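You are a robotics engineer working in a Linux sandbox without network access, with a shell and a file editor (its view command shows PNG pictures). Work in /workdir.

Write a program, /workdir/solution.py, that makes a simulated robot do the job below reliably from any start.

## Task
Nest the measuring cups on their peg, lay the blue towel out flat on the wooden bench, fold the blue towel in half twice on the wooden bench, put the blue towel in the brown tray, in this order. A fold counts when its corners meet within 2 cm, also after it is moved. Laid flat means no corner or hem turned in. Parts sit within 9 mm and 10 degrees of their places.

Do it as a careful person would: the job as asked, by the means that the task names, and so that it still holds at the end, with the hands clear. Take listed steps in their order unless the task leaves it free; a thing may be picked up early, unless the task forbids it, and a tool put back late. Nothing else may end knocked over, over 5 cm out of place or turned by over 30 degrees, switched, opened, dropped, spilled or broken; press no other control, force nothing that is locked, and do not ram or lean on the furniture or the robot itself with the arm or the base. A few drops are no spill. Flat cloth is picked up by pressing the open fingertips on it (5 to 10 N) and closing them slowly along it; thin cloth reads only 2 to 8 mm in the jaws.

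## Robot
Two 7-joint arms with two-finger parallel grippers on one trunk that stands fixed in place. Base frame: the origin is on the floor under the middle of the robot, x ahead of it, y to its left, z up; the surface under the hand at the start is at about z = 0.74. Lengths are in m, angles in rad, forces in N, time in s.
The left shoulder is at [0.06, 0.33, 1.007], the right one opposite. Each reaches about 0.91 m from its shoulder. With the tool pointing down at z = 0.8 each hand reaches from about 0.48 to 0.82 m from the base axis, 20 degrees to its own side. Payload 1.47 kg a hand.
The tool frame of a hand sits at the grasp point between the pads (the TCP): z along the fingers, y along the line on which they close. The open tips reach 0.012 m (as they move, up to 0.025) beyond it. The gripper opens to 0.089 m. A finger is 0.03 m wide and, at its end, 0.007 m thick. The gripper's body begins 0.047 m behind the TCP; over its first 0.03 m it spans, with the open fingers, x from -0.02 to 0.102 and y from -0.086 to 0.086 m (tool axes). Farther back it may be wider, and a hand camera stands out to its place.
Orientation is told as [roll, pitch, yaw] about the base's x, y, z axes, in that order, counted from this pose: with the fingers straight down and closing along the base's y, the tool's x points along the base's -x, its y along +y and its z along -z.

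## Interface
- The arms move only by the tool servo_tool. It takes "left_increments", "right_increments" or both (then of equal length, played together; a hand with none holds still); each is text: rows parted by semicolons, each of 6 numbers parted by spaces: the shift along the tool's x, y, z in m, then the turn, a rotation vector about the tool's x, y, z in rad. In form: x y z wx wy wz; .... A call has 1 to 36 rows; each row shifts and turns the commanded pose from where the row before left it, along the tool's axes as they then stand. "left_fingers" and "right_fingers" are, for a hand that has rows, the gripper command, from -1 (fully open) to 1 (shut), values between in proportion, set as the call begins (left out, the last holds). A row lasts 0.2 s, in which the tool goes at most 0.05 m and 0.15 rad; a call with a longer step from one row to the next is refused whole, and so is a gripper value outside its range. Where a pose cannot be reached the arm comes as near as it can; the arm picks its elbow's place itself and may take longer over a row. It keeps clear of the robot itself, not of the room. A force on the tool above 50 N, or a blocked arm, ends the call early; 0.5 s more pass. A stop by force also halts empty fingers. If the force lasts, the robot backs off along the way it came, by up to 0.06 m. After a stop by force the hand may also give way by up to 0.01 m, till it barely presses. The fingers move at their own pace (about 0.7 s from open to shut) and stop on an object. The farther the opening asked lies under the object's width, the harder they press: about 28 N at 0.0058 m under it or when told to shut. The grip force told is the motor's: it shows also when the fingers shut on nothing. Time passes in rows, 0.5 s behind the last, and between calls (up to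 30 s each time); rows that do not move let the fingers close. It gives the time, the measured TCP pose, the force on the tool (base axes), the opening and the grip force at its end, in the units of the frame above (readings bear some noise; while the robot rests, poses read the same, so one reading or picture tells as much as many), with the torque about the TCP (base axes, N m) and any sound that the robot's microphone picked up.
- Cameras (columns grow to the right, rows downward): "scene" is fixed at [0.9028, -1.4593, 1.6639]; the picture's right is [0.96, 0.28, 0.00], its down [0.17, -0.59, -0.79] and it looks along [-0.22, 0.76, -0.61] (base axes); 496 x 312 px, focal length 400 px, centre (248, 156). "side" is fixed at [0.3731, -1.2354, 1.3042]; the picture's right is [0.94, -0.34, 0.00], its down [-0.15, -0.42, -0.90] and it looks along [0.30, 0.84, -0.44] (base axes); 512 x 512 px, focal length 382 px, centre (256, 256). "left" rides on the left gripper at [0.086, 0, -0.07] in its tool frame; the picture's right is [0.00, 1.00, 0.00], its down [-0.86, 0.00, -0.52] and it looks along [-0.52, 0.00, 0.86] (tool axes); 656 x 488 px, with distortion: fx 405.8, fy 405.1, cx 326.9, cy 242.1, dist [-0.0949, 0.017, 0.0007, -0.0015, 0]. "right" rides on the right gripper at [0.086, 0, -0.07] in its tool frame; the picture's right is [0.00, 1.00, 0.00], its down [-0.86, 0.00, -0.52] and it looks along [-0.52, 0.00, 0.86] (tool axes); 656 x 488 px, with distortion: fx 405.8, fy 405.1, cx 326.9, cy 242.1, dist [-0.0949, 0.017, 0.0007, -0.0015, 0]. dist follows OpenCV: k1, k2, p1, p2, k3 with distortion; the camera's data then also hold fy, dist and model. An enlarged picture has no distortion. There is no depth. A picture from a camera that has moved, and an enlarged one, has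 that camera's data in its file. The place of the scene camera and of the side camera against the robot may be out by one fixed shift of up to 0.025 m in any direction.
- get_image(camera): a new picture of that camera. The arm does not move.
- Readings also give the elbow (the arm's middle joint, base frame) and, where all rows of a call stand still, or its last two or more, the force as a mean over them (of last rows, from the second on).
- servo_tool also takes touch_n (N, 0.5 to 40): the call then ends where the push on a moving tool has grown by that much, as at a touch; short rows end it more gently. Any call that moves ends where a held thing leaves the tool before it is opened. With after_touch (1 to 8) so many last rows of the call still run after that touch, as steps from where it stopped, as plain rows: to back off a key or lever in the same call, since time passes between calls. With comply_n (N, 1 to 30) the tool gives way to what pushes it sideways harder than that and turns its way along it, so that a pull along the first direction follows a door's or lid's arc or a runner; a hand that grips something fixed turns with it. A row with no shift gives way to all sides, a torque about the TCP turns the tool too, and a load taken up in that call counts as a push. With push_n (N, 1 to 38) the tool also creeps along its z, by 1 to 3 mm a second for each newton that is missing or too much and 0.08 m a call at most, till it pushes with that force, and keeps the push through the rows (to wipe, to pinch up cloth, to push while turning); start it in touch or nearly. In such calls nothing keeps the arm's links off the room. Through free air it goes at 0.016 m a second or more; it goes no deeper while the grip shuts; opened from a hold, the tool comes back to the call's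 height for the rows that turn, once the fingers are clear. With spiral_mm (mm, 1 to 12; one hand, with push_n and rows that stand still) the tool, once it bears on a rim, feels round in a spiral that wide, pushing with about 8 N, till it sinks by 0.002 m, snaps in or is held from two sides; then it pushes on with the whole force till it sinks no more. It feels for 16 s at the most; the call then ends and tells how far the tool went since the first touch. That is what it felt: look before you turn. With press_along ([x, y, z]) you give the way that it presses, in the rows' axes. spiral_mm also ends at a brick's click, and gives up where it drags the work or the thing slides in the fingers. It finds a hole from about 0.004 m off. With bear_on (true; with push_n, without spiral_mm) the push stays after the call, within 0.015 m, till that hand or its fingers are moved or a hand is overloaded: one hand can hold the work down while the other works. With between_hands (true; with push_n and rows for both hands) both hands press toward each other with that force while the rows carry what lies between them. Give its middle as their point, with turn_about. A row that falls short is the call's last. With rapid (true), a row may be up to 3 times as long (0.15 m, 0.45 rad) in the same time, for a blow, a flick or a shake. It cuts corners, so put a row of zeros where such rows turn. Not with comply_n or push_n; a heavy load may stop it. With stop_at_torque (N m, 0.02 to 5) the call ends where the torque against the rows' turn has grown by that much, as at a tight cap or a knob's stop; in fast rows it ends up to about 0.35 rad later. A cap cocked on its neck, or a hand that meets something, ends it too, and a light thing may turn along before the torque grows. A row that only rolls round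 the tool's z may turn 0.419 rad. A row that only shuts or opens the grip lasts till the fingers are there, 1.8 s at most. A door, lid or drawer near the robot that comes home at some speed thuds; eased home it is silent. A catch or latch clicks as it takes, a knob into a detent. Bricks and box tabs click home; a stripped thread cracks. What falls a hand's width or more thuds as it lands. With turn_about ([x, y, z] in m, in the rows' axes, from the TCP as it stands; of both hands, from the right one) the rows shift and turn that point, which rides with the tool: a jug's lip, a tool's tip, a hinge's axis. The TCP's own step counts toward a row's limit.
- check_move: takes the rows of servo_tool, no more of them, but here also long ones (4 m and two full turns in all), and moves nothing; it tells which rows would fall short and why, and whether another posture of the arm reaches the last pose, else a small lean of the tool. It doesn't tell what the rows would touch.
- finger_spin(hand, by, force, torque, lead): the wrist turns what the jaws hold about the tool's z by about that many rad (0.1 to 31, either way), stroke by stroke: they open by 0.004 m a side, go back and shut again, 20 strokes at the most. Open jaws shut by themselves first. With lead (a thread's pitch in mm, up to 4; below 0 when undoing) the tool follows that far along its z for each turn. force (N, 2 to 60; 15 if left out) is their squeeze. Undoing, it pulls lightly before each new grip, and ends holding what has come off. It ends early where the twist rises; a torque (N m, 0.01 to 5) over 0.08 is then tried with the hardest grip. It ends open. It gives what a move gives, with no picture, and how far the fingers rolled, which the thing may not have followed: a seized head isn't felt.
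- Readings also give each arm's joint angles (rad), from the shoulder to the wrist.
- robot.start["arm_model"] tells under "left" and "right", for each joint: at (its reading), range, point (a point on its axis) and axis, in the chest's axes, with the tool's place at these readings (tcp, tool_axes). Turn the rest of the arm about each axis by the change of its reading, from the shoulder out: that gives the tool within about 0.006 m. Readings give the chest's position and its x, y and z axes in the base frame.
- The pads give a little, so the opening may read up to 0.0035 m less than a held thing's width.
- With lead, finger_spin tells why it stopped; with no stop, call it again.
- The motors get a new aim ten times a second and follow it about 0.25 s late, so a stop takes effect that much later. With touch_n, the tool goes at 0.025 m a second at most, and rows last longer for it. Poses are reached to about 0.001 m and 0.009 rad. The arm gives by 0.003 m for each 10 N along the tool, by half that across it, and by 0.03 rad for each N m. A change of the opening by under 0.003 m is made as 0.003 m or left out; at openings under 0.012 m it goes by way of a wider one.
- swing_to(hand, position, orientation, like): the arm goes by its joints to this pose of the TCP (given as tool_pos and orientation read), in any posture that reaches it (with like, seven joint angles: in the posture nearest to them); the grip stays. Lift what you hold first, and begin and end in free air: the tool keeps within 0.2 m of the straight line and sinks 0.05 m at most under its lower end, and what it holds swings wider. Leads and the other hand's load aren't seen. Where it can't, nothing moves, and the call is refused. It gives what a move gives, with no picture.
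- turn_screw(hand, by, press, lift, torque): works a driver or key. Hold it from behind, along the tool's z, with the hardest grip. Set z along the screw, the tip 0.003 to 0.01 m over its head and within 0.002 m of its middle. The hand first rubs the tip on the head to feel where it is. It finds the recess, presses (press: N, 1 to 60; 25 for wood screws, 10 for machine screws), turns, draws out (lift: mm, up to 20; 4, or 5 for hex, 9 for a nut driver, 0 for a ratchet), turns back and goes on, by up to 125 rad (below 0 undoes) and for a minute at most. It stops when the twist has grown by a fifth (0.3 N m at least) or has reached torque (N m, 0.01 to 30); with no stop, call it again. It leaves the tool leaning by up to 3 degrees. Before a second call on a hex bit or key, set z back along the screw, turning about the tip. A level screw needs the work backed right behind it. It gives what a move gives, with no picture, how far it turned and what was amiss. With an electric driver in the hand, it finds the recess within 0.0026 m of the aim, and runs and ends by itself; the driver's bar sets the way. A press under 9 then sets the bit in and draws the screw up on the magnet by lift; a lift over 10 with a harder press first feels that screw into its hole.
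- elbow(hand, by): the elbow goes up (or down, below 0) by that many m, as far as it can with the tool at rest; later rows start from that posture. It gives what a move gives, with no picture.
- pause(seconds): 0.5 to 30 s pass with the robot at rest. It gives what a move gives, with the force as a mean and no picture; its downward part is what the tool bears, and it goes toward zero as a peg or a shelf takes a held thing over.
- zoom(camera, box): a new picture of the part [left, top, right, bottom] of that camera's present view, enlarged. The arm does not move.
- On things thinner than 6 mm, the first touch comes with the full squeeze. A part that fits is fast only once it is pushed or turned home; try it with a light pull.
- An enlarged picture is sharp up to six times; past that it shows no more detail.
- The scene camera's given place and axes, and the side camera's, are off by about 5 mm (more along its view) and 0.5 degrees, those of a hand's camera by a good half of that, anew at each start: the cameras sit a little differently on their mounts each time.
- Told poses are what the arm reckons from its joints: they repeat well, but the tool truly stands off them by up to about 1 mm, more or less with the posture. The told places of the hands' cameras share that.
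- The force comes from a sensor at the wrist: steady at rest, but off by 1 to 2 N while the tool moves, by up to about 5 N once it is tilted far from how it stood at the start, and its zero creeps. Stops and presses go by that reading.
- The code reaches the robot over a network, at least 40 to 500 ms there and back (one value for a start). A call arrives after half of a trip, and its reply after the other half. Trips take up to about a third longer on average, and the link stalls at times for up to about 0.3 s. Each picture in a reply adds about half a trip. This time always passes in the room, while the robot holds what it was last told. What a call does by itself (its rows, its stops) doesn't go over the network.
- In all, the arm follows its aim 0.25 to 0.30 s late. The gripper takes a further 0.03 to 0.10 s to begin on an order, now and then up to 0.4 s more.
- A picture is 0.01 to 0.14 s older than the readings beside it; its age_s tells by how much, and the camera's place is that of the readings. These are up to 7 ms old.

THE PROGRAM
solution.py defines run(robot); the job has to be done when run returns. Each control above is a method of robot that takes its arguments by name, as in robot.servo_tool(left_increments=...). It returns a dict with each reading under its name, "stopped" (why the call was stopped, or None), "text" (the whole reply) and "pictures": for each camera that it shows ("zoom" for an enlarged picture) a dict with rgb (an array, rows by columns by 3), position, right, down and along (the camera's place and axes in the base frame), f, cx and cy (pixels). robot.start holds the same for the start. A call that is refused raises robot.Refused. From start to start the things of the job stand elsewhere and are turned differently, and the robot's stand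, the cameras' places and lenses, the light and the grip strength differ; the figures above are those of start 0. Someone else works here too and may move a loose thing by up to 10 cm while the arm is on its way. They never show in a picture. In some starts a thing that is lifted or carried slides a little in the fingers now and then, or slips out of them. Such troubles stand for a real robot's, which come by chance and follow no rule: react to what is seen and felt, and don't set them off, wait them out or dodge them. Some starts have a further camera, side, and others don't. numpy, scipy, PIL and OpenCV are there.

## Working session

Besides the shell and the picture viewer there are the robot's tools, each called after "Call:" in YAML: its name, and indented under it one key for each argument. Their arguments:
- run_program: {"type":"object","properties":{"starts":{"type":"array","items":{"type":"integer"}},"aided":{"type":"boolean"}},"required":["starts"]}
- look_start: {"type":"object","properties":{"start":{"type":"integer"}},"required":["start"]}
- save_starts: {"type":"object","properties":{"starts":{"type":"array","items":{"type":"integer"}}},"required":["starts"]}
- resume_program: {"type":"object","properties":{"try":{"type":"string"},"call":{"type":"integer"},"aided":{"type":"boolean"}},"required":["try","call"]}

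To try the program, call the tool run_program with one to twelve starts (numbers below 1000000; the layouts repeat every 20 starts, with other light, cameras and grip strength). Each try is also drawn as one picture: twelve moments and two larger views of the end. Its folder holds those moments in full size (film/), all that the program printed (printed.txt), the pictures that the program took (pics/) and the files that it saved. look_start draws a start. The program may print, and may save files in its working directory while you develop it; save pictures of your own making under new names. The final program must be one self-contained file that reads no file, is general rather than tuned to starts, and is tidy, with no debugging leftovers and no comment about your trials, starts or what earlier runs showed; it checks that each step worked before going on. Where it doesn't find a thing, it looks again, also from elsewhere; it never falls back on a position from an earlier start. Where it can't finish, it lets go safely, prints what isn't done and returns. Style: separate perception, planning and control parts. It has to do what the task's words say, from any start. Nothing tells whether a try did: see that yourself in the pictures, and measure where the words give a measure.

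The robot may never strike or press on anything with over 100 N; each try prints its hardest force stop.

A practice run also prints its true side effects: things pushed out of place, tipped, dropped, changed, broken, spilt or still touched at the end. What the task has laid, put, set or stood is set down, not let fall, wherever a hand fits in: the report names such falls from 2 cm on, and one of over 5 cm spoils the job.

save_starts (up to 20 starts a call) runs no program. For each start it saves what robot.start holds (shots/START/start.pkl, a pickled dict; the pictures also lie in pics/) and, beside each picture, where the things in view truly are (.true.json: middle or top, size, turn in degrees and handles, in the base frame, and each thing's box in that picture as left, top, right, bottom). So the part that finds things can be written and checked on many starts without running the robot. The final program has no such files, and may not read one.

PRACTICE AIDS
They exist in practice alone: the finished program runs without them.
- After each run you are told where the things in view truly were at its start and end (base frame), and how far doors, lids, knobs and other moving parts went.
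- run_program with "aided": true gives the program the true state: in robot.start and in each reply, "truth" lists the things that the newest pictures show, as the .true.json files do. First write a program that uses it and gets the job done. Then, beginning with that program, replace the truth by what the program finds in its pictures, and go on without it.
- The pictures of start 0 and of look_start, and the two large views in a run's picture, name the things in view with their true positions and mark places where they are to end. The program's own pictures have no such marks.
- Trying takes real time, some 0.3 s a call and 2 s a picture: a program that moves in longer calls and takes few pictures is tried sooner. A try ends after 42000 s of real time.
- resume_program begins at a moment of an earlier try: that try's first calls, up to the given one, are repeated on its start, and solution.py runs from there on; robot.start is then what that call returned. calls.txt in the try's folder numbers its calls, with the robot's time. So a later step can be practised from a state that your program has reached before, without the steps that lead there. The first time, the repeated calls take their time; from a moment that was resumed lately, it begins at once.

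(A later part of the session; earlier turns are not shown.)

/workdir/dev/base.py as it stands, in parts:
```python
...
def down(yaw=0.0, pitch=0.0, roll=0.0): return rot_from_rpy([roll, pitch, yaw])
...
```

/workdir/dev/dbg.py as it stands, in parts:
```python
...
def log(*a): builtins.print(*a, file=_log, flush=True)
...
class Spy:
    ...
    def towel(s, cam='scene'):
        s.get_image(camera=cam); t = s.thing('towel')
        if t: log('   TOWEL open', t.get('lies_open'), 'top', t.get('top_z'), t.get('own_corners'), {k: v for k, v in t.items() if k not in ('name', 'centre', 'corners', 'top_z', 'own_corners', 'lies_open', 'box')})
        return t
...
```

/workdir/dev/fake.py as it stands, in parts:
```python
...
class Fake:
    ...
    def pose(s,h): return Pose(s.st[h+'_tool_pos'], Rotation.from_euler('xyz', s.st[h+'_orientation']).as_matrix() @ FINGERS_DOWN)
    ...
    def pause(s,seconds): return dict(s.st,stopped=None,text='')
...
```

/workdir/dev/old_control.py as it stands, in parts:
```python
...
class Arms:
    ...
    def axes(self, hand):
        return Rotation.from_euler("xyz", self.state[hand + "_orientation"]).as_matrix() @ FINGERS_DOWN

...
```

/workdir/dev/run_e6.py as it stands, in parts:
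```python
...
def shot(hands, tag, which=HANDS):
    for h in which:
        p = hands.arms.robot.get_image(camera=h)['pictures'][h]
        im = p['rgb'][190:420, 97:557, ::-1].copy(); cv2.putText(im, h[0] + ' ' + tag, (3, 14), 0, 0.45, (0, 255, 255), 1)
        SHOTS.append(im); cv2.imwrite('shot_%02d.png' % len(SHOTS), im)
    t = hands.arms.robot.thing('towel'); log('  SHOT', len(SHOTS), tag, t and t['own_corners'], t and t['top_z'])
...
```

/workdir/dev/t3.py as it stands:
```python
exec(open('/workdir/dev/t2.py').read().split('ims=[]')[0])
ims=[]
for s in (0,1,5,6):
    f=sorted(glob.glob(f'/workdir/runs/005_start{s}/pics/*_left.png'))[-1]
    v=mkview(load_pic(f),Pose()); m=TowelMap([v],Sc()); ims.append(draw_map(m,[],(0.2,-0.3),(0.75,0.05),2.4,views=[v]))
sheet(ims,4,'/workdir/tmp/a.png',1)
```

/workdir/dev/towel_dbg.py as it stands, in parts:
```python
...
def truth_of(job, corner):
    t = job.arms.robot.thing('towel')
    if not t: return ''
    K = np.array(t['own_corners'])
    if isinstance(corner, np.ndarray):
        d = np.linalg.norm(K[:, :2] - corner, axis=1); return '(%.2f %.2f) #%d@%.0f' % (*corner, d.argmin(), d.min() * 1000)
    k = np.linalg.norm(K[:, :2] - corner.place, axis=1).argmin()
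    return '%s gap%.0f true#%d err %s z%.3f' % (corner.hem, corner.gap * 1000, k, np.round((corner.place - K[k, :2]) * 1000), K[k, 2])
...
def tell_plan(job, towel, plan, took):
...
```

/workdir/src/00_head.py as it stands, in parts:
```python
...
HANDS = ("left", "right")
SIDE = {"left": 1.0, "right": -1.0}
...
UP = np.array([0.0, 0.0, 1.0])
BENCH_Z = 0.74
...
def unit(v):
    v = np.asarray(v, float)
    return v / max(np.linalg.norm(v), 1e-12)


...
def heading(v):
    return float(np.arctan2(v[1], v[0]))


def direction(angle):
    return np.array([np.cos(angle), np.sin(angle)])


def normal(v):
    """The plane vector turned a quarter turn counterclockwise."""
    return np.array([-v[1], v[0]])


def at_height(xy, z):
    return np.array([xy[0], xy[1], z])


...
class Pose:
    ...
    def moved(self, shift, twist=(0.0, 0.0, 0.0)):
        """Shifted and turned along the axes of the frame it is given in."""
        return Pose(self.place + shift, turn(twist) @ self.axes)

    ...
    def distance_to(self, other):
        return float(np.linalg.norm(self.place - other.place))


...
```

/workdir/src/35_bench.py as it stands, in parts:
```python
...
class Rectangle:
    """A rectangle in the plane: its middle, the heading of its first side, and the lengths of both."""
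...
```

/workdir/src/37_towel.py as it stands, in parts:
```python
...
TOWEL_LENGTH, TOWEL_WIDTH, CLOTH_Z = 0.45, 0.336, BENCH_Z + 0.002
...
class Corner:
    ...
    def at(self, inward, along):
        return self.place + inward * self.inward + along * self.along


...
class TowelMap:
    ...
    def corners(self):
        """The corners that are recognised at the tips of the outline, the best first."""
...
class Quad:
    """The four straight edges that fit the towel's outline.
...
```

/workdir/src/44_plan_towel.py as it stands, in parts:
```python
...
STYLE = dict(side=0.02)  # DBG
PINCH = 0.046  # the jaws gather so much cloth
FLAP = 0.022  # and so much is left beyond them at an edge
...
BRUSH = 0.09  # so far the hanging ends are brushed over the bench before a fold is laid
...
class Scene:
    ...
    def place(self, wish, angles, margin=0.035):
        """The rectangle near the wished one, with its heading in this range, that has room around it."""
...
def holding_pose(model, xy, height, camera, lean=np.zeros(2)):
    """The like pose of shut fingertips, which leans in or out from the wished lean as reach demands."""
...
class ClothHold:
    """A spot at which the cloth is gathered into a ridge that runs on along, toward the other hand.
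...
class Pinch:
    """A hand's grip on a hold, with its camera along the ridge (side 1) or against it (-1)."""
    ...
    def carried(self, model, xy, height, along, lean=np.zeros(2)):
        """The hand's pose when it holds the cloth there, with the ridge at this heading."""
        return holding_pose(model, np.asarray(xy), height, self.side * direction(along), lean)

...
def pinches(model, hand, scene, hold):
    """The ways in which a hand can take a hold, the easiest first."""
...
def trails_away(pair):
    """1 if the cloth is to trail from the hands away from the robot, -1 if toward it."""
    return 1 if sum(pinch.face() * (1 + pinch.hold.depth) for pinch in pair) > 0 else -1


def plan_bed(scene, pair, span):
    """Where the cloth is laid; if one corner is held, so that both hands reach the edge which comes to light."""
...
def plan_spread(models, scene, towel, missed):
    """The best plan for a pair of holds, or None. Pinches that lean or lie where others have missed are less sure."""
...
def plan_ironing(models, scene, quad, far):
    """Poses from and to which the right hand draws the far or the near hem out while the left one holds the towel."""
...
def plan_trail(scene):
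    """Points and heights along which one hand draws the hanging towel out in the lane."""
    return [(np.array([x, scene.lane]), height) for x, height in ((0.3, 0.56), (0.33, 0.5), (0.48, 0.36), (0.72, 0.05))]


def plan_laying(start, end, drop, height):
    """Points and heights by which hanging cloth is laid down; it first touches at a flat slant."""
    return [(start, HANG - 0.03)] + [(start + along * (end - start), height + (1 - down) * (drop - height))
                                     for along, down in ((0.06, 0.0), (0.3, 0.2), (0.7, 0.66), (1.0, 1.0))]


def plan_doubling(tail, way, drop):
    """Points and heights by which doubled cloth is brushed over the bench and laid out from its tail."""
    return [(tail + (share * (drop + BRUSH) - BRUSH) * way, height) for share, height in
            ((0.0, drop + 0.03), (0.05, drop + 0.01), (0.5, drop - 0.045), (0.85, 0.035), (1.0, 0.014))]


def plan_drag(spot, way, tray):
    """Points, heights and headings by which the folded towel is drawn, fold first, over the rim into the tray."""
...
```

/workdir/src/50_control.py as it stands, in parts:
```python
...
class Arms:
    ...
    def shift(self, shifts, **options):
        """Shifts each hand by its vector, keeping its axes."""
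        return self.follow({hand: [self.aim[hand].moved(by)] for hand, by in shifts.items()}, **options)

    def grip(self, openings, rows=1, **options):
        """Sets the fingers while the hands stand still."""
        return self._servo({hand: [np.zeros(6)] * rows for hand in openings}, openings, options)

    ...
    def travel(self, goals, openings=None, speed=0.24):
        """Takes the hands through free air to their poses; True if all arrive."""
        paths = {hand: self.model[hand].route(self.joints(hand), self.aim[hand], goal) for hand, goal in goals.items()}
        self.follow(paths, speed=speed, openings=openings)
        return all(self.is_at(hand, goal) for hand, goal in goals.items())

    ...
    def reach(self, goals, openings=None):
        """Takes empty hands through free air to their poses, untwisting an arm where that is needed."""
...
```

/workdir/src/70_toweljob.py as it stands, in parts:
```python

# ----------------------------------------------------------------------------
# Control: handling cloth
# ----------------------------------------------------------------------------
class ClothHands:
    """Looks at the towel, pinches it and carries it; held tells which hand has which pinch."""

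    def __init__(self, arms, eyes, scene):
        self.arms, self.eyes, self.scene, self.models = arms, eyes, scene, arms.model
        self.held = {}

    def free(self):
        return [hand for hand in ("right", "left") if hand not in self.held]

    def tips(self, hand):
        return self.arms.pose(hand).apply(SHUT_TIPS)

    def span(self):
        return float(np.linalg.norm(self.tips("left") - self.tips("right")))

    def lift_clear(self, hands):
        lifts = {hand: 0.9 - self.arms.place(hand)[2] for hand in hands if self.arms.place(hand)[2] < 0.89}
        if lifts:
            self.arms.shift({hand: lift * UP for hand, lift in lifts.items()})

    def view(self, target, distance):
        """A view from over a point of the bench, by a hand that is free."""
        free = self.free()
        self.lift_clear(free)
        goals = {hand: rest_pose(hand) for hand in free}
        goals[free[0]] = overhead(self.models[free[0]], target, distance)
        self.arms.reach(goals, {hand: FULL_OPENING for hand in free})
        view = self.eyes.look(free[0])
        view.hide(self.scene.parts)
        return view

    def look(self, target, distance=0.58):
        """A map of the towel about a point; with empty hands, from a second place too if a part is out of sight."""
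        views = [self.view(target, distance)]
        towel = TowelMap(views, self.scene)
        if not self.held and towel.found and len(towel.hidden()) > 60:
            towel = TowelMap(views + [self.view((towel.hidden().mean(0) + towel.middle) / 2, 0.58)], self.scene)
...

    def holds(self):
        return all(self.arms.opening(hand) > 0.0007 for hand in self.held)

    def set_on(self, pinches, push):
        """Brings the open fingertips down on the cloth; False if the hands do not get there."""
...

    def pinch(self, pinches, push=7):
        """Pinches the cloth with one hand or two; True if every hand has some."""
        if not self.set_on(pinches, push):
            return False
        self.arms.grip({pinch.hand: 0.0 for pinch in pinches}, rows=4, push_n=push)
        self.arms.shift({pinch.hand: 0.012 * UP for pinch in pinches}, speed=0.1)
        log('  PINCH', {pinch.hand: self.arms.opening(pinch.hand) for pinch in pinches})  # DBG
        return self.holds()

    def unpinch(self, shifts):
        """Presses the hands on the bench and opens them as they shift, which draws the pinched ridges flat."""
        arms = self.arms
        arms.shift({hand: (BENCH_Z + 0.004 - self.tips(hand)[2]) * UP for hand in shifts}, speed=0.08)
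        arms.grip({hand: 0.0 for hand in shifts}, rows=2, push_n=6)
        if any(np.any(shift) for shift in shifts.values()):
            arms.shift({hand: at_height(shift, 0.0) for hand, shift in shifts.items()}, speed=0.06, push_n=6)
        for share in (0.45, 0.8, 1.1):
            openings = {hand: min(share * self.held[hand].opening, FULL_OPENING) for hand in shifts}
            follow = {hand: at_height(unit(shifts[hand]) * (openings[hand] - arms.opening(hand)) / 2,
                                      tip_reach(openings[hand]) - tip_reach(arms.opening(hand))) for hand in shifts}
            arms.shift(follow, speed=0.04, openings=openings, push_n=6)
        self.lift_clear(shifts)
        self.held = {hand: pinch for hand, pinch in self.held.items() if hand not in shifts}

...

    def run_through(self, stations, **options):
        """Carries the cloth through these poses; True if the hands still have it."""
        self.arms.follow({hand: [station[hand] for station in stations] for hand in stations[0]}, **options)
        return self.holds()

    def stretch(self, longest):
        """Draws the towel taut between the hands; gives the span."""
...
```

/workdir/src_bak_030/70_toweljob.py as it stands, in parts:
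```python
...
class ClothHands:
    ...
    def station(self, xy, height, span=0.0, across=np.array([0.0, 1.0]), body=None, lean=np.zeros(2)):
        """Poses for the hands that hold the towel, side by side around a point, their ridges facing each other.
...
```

```bash
cd /workdir && python3 - <<'EOF'
import re
s = open('src/70_toweljob.py').read()

# unpinch is replaced by a plain release
a = s.index('    def unpinch(self, shifts):'); b = s.index('    def run_through(')
s = s[:a] + '''    def lower(self, shift=(0.0, 0.0), **options):
        """Brings the hands that hold down to the bench."""
        return self.arms.shift({hand: at_height(shift, BENCH_Z + 0.004 - self.tips(hand)[2]) for hand in self.held}, **options)

    def let_go(self, opening=0.035):
        """Opens the hands that hold and lifts them; what they hold up is set down first."""
        if self.held:
            if max(self.tips(hand)[2] for hand in self.held) > BENCH_Z + 0.05:
                self.lower(touch_n=4)
            self.arms.grip({hand: opening for hand in self.held})
            self.lift_clear(self.held)
        self.held = {}

''' + s[b:]

a = s.index('# ----------------------------------------------------------------------------\n# Control: laying the towel flat')
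s = s[:a] + '''# ----------------------------------------------------------------------------
# Control: laying the towel flat
# ----------------------------------------------------------------------------
class Spreading:
    """Lifts the towel by two spots of an edge and lays it down the lane; each go shows more, the last a whole hem."""

    def __init__(self, hands):
        self.hands, self.arms, self.scene, self.models = hands, hands.arms, hands.scene, hands.models
        self.missed = []  # the spots at which pinches have got nothing since the towel was last laid
        self.pleats = []  # for each go at ironing that is left, whether it is at the far hem

    def step(self, towel):
        """One go at the towel."""
        quad = Quad(towel)
        if self.pleats and quad.is_pleated():
            return self.iron(quad, self.pleats.pop(0))
        t = time.time()  # DBG
        plan = len(self.missed) < 6 and plan_spread(self.models, self.scene, towel, self.missed)
        tell_plan(self, towel, plan, time.time() - t)  # DBG
        if plan:
            self.spread(*plan)
        else:
            self.trail(towel)
        self.hands.let_go()

    def take(self, pinches):
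        """Pinches the cloth and notes where that fails."""
        taken = self.hands.pinch(pinches)
        self.missed = [] if taken else self.missed + [pinch.hold.spot for pinch in pinches if not self.hands.has(pinch.hand)]
        self.pleats = []
        return taken

    def trail(self, towel):
        """Hangs the towel from one hand and draws it out in the lane."""
        holds = [ClothHold(point + (FLAP + PINCH / 2) * way, normal(way), way) for point, way in towel.tips]
        holds += [ClothHold(towel.middle, normal(way), way) for way in np.eye(2)]
        holds.sort(key=lambda hold: sum(np.linalg.norm(hold.spot - spot) < 0.025 for spot in self.missed))
        pinch = next((pinch for hold in holds for hand in (HANDS if hold.spot[1] > -0.05 else HANDS[::-1])
                      for pinch in pinches(self.models[hand], hand, self.scene, hold)), None)
        log('ACTION trail', pinch and truth_of(self.hands, pinch.hold.spot))  # DBG
        if pinch and self.take([pinch]):
            way = [{pinch.hand: holding_pose(self.models[pinch.hand], *point, (0.0, -SIDE[pinch.hand]))}
                   for point in plan_trail(self.scene)]
            self.arms.shift({pinch.hand: 0.2 * UP})
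            self.arms.travel(way[0])
            self.arms.pause(1.0)
            self.hands.run_through(way[1:], speed=0.2)

    def spread(self, pair, lift):
        """Hangs the towel from two pinches and lays it down."""
        hands = self.hands
        if not (self.take(pair) and hands.run_through(lift)):
            return
        whole_hem = all(pinch.hold.depth for pinch in pair)
        span = hands.stretch(TOWEL_WIDTH - 2 * STYLE['side'] * whole_hem) - 0.002 if hands.holds() else hands.span()
        bed = plan_bed(self.scene, pair, span)
        body, depth, inset = trails_away(pair) * bed.axes[0], bed.size[0], FLAP + PINCH / 2
        way = plan_laying(bed.middle + (depth / 2 + 0.03) * body, bed.middle - (depth / 2 - inset) * body, depth - inset, 0.03)
        if hands.run_through([station(self.models, pair, *point, span, heading(bed.axes[1])) for point in way], speed=0.2):
            self.land(body)
            self.pleats = [body[0] < 0, body[0] < 0, body[0] > 0]

    def land(self, body):
        """Sweeps the flaps out on the bench, so that none is turned in, and draws the slack out of the body."""
        self.hands.lower((FLAP + 0.006) * body, speed=0.06)
        self.arms.grip({hand: 0.0 for hand in HANDS}, rows=2, push_n=6)
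        self.arms.shift({hand: at_height(-(FLAP + 0.012) * body, 0.0) for hand in HANDS}, speed=0.06, push_n=6)

    def iron(self, quad, far):
        """Draws out the pleat that the pinches have left along a hem."""
        moves, shut = plan_ironing(self.models, self.scene, quad, far), {hand: 0.0 for hand in HANDS}
        log('ACTION iron', 'far' if far else 'near', [np.round(m[1][:2] * 1000) for m in moves.values()])  # DBG
        if self.arms.reach({hand: start.moved(0.09 * UP) for hand, (start, _) in moves.items()}, shut):
            self.arms.follow({hand: [start.moved(0.04 * UP), start.moved(0.005 * UP)] for hand, (start, _) in moves.items()}, speed=0.12)
            self.arms.grip(shut, rows=5, push_n=5)
            self.arms.shift({hand: shift for hand, (_, shift) in moves.items()}, speed=0.04, push_n=5)
        self.hands.lift_clear(HANDS)


# ----------------------------------------------------------------------------
# Control: folding the towel and putting it away
# ----------------------------------------------------------------------------
class Folding:
    """Folds the towel by lifting it along its middle and laying it down doubled; then draws it into the tray."""

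    INSET = 0.02

    def __init__(self, hands):
        self.hands, self.arms, self.scene, self.models = hands, hands.arms, hands.scene, hands.models

    def pair(self, ends, sides, opening=PINCH):
        """Pinches at both ends of a line, the left hand's first."""
        line = unit(ends[1] - ends[0])
        return [Pinch(hand, ClothHold(end + SIDE[hand] * self.INSET * line, SIDE[hand] * line, normal(line)), side, opening)
                for hand, end, side in zip(HANDS, ends, sides)]

    def first(self, quad):
        zone = self.scene.place(Rectangle((0.52, self.scene.lane), 0.3, (TOWEL_LENGTH / 2 + BRUSH, TOWEL_WIDTH)), (0.0, 0.4))
        log('ACTION fold1')  # DBG
        if self.hands.pinch(self.pair(quad.middles[[0, 2]], (1, 1))):
            return self.lay(zone.at([-BRUSH / 2, 0.0]), -zone.axes[0], TOWEL_LENGTH / 2)
        self.hands.let_go()
        return quad.middle

    def second(self, quad):
        zone = self.scene.place(Rectangle((0.43, 0.0), 0.45, (TOWEL_LENGTH / 2, TOWEL_WIDTH / 2 + BRUSH)), (0.2, 0.6), 0.02)
        if self.pinch_doubled(quad):
            return self.lay(zone.at([0.0, -BRUSH / 2]), -zone.axes[1], TOWEL_WIDTH / 2)
        self.hands.let_go()
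        return quad.middle

    def lay(self, middle, way, length):
        """Lifts the pinched towel and lays it down doubled this way, so long about this middle."""
        hands, pair = self.hands, [self.hands.held[hand] for hand in HANDS]
        drop, span = length - pair[0].opening / 2, hands.span() - 0.002
        across = heading(normal(way) * np.sign(normal(way) @ pair[1].hold.along))
        stations = [station(self.models, pair, *point, span, across, -0.35 * way)
                    for point in plan_doubling(middle - length / 2 * way, way, drop)]
        self.arms.shift({hand: (BENCH_Z + drop - 0.02 - hands.tips(hand)[2]) * UP for hand in HANDS}, speed=0.12)
        if hands.run_through(stations[:1], speed=0.12):
            self.arms.pause(1.0)
            self.arms.robot.towel()  # DBG
            hands.run_through(stations[1:], speed=0.1)
            self.arms.robot.towel()  # DBG
            self.arms.grip({hand: 0.04 for hand in HANDS})
            self.arms.shift({hand: at_height(0.035 * way, 0.01) for hand in HANDS}, speed=0.08)
        hands.let_go(0.04)
        return middle

    def put_away(self, quad):
        """Scoops up the middle of the last fold and draws the towel after it."""
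        hands, arms, tray = self.hands, self.arms, self.scene.tray
        edge = unit(quad.corners[3] - quad.corners[2])
        way = -normal(edge)
        spot = quad.middles[2] - 0.0075 * way
        pinch = Pinch("right", ClothHold(spot, edge, -way), 1, 0.045, -0.22 * way, 0.002)
        log('ACTION carry', spot, way)  # DBG
        if hands.set_on([pinch], 5):
            for opening in (0.03, 0.016, 0.0):
                follow = arms.aim["right"].moved(at_height(-way * (arms.opening("right") - opening) / 2, 0.0))
                arms.follow({"right": [follow] * (1 if opening else 3)}, openings={"right": opening}, push_n=5)
            arms.shift({"right": 0.02 * UP}, speed=0.1)
            log('  PINCH', arms.opening('right'))  # DBG
            shot(hands, 'scooped', ['right'])  # DBG
            if arms.opening("right") > 0.003:
                path = plan_drag(hands.tips("right")[:2], way, tray)
                hands.run_through([{"right": pinch.carried(self.models["right"], xy, height, angle + np.pi / 2, -0.3 * direction(angle))}
                                   for xy, height, angle in path], speed=0.08)
                arms.robot.towel()  # DBG
                arms.grip({"right": 0.03})
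                arms.shift({"right": at_height(-0.012 * tray.axes[1], 0.015)}, speed=0.08)
        hands.let_go(0.03)
        return tray.middle
'''
s = s.replace('''    def holds(self):
        return all(self.arms.opening(hand) > 0.0007 for hand in self.held)
''', '''    def has(self, hand):
        return hand in self.held and self.arms.opening(hand) > 0.0007

    def holds(self):
        return all(self.has(hand) for hand in self.held)
''')
s = s.replace('def pinch(self, pinches, push=7):', 'def pinch(self, pinches, push=8):')
s = s.replace('''        """Carries the cloth through these poses; True if the hands still have it."""
        self.arms.follow({hand: [station[hand] for station in stations] for hand in stations[0]}, **options)
        return self.holds()
''', '''        """Carries the cloth through these poses, on past a stop where it slips from a hand; True if they get there."""
        for _ in range(3):
            if self.arms.follow({hand: [station[hand] for station in stations] for hand in stations[0]}, **options):
                break
            stations = stations[self.arms.passed:]
        return all(self.arms.pose(hand).distance_to(goal) < 0.03 for hand, goal in stations[-1].items())
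''')
open('src/70_toweljob.py', 'w').write(s)
EOF
grep -h "leaves\|left the\|slip" runs/03[0-2]_start*/log.txt | cut -c1-60,200-420 | sort | uniq | head -20; grep -ho "\] [A-Za-z][^|]*$" runs/03[0-2]_start*/log.txt | sed -E 's/[0-9.]+/N/g' | sort | uniq -c | sort -rn | head -20
```

```text
#107 t=170.2 w=1 servo[8]  l [0.497 0.477 0.827] [0.01 0.01 mmanded pose is now the measured one 
#129 t=226.2 w=36 servo[19]  l [ 0.542 -0.011  1.286] [ 0.4 3  0.2] op0.0000/19 q[ 0.3  0.3  0.1  0.8 -0.   1.9  0.3] stopped in row 19 (right hand): the held thing left the tool; the commanded pose is now the measured one 
#147 t=272.9 w=6 servo[1]  l [0.391 0.069 0.775] [ 0.    0. p0.0029/7 q[-0.3  0.3  0.9  2.5 -0.4  0.5  0.9] stopped in row 1 (left hand): the held thing left the tool; the commanded pose is now the measured one 
#168 t=417.9 w=10 servo[1]  l [0.635 0.052 0.769] [-0.01  0..4] op0.0000/22 q[ 0.6  0.7 -0.6  1.8  0.5  0.8 -1.8] stopped in row 1 (right hand): the held thing left the tool; the commanded pose is now the measured one 
#171 t=374.2 w=4 servo[1]  l [0.304 0.087 0.782] [-0.   -0. op0.0023/24 q[ 1.1 -0.3 -0.7  2.9 -0.5  0.5 -0.8] stopped in row 1 (left hand): the held thing left the tool; the commanded pose is now the measured one 
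#185 t=413.2 w=5 servo[1]  l [ 0.61  -0.209  0.775] [-0.    op0.0000/0 q[ 0.5  0.1 -0.2  2.5  0.   0.5  1.2] stopped in row 1 (right hand): the held thing left the tool; the commanded pose is now the measured one 
#20 t=29.7 w=2 servo[9]  l [0.411 0.326 0.863] [-0.02  0.01 ommanded pose is now the measured one 
#20 t=30.6 w=3 servo[8]  l [0.397 0.357 0.884] [0.   0.01 1.ed pose is now the measured one 
#204 t=505.5 w=8 servo[8] touch_n=3 l [0.378 0.059 1.286] [- 0.2  0.6] op0.0000/0 q[ 0.8 -0.3 -0.4  1.3 -0.1  2.1 -1.3] stopped in row 8 (right hand): the held thing left the tool; the commanded pose is now the measured one 
#216 t=441.5 w=8 servo[12] touch_n=3 l [0.541 0.048 1.285] [1  0.3  0. ] op0.0133/22 q[-0.   0.2  0.3  0.9 -0.1  1.9  0.2] stopped in row 6 (left hand): the held thing left the tool; the commanded pose is now the measured one 
#218 t=436.8 w=5 servo[1]  l [0.32  0.043 0.776] [-0.   -0. ] op0.0000/0 q[ 0.2 -0.2  0.2  2.9  0.1  0.4 -2. ] stopped in row 1 (right hand): the held thing left the tool; the commanded pose is now the measured one 
#242 t=510.2 w=5 servo[1]  l [ 0.412 -0.053  0.773] [ 0.   -0.3] op0.0032/3 q[-0.1  0.5  0.4  2.  -0.3  0.7 -0.1] stopped in row 1 (left hand): the held thing left the tool; the commanded pose is now the measured one 
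#258 t=544.4 w=4 servo[1]  l [ 0.727 -0.004  0.773] [0.   0.5] op0.0030/28 q[ 0.4  1.  -0.6  1.3  0.5  1.  -1. ] stopped in row 1 (left hand): the held thing left the tool; the commanded pose is now the measured one 
#292 t=575.8 w=4 servo[1]  l [0.316 0.138 0.775] [ 0.  -0.  op0.0023/27 q[ 0.4 -0.1  0.2  2.8  0.   0.4  1.4] stopped in row 1 (left hand): the held thing left the tool; the commanded pose is now the measured one 
#58 t=86.3 w=2 servo[13]  l [0.699 0.349 0.802] [0.04 0.08 0manded pose is now the measured one 
#72 t=102.4 w=4 servo[13]  l [0.622 0.095 0.873] [ 0.01 -0.0e commanded pose is now the measured one 
#77 t=122.2 w=3 servo[9]  l [0.578 0.425 0.886] [ 0.01  0.02commanded pose is now the measured one 
#91 t=143.1 w=3 servo[10]  l [0.51  0.496 0.858] [ 0.01 -0.0mmanded pose is now the measured one 
    178 ] yaw N truetilt N
    144 ] yaw -N truetilt N
     61 ] zN')
     52 ] F[-N -N  N] opN/N q[ N  N -N  N  N  N -N]  
     46 ] yaw N truetilt N 
     44 ] True True
     42 ] yaw -N truetilt N 
     41 ] F[-N  N  N] opN/N q[ N  N -N  N  N  N -N]  
     34 ] near [N, N]
     34 ] F[N N N] opN/N q[ N  N -N  N  N  N -N]  
     34 ] F[-N  N  N] opN/N q[ N  N -N  N  N  N  N]  
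     30 ] best -N ['(N N) #N@N', '(N -N) #N@N'] faces [N, N] took N
     30 ] F[ N -N  N] opN/N q[ N  N -N  N  N  N -N]  
     29 ] gaps [N N N N] len [N N N N N N N N N N] wid [N N N N N N N N N N]
     25 ] F[N N N] opN/N q[ N  N -N  N  N  N  N]  
     24 ] best -N ['(N N) #N@N', '(N -N) #N@N'] faces [-N, -N] took N
     21 ] F[-N  N -N] opN/N q[ N  N -N  N  N  N -N]  
     20 ] F[-N  N  N] opN/N q[-N  N  N  N  N  N -N]  
     19 ] F[-N  N  N] opN/N q[-N -N  N  N  N  N -N]  
     19 ] F[ N  N -N] opN/N q[ N  N -N  N  N  N -N]  
```

```bash
cd /workdir && git -C . status >/dev/null 2>&1; grep -n "def carried" -A4 src_bak_032/44_plan_towel.py; grep -n "class Pinch" -A14 src_bak_032/44_plan_towel.py; cat tmp/t3.py | head -40; cat shots.py maps.py
```

```text
104:    def carried(self, model, xy, height, along, lean=np.zeros(2)):
105-        """The hand's pose when it holds the cloth there, with the held edge at this heading."""
106-        return holding_pose(model, np.asarray(xy), height, direction(along + self.turn), lean)
107-
108-    def face(self):
96:class Pinch:
97-    """A hand's grip on a hold, with its camera to one side."""
98-
99-    def __init__(self, hand, hold, camera, opening=PINCH, lean=np.zeros(2), height=0.0):
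100-        self.hand, self.hold, self.opening = hand, hold, opening
101-        self.pose = tips_pose(hold.spot, height + 0.015 * np.linalg.norm(lean), camera, lean, opening)
102-        self.turn = heading(camera) - heading(hold.along)
103-
104-    def carried(self, model, xy, height, along, lean=np.zeros(2)):
105-        """The hand's pose when it holds the cloth there, with the held edge at this heading."""
106-        return holding_pose(model, np.asarray(xy), height, direction(along + self.turn), lean)
107-
108-    def face(self):
109-        """1 if the cloth must trail away from the robot to lie with the same face up as it was pinched, else -1."""
110-        return SIDE[self.hand] * np.sign(self.hold.inward @ normal(self.hold.along))
import sys,os
os.makedirs('/workdir/tmp/fake_start1', exist_ok=True); os.chdir('/workdir/tmp/fake_start1')
exec(open('/workdir/solution.py').read()); exec(open('/workdir/dev/offline.py').read())
def looks(d, s, want=lambda l: 'held {}' in l or 'held []' in l):
    first=pickle.load(open('/workdir/shots/%d/start.pkl'%(s%20),'rb'))
    class R: start=first
    arms=Arms(R); eyes=Eyes(arms); views={}
    for hand in HANDS:
        pics=[load_pic(f) for f in sorted(glob.glob(d+'/pics/*_%s.png'%hand))[1:5]]
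        tools=[told_pose(p)*eyes.tool_in_camera[hand] for p in pics]
        views[hand]=eyes.calibrate(hand,[(p,t,[t.apply(part) for part in finger_parts(FULL_OPENING)]) for p,t in zip(pics,tools)])[1:]
    scene=Scene(find_bench_edge(views['left']+views['right']),find_tray(views['right']),find_board(views['left']),[])
    L=open(d+'/log.txt').read().split('\n'); files=sorted(glob.glob(d+'/pics/*.png')); files=[f for f in files if not os.path.basename(f).startswith('000')]; k=0
    for l in L:
        if 'get_image' in l: k+=1
        if l.startswith('LOOK') and want(l):
            f=files[k-1]; hand=f.split('_')[-1][:-4]; p=load_pic(f); t=told_pose(p)*eyes.tool_in_camera[hand]
            m=TowelMap([eyes.view(hand,(p,t,[t.apply(part) for part in finger_parts(FULL_OPENING)]))],scene); K=np.array(eval(l[l.rindex('[['):])) if '[[' in l else np.zeros((0,3))
            if m.found: yield m,K,l.split()[1],scene,arms.model
if __name__=='__main__':
  ims=[];lab=[]
  for a in sys.argv[1:]:
    run_,s=a.split('s'); s=int(s)
    for m,K,n,scene,models in looks('/workdir/runs/%s_start%d'%(run_,s),s):
        if m.area>0.135 or m.area<0.02: continue
        t=time.time(); H=hold_pairs(m); plan=None
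        for k,h in enumerate(H[:30]):
            plan=plan_spread(models,scene,h)
            if plan: break
        lo=np.array([0.2,scene.lane-0.3]); im=draw_map(m,lo,lo+[0.64,0.6],extra=K)
        print(a,n,'rank',k,'%.2f %.2f'%(H[0][0].drawback,h[0].drawback),bool(plan),'%.1f'%(time.time()-t))
        for x in H[0]: cv2.circle(im,tuple(((x.spot-lo)/0.002)[::-1].round().astype(int)),8,(0,255,255),2)
        for p in plan[0] if plan else ():
            u,v=((np.array([p.hold.spot+k*PINCH/2*p.hold.way for k in (1,-1)])-lo)/0.002)[:,::-1].round().astype(int)
            cv2.line(im,tuple(u),tuple(v),(0,0,255) if p.hand=='left' else (0,140,255),3)
        ims.append(im); lab.append('%s/%s'%(a,n))
  sheet(ims[:35],7,'/workdir/tmp/a.png',0.6,lab)
import sys,glob,cv2
from tools_sheet import sheet
d=sys.argv[1]; cols=int(sys.argv[2]); sc=float(sys.argv[3]); fs=sorted(glob.glob(f'runs/{d}*/shot_*.png'))
if len(sys.argv)>4: fs=[fs[int(k)-1] for a in sys.argv[4:] for k in (range(int(a.split('-')[0]),int(a.split('-')[-1])+1)) if int(k)<=len(fs)]
sheet([cv2.imread(f) for f in fs],cols,'tmp/a.png',sc)
import sys,glob,re
from tools_sheet import *
# usage: maps.py run cols scale [filter] [starts]
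run,cols,scale=sys.argv[1:4]; flt=sys.argv[4] if sys.argv[4:] else ''; ims=[];lab=[]
for d in sorted(glob.glob(f'runs/{run}_*'),key=lambda d:int(re.search(r'start(\d+)',d).group(1))):
    s=re.search(r'start(\d+)',d).group(1)
    if sys.argv[5:] and s not in sys.argv[5:]: continue
    act=''
    for line in open(d+'/log.txt'):
        if line.startswith('ACTION'): act=' '.join(line.split()[1:3])
        if line.startswith('LOOK'):
            n=int(line.split()[1]); key=act+' | '+line
            if re.search(flt,key): ims.append(cv2.imread(f'{d}/map_{n:02d}.png')); lab.append(f'{s}/{n} {act}')
import os
if os.path.exists('tmp/a.png'): os.remove('tmp/a.png')
print(len(ims)); sheet(ims[:36],int(cols),'tmp/a.png',float(scale),lab)
```

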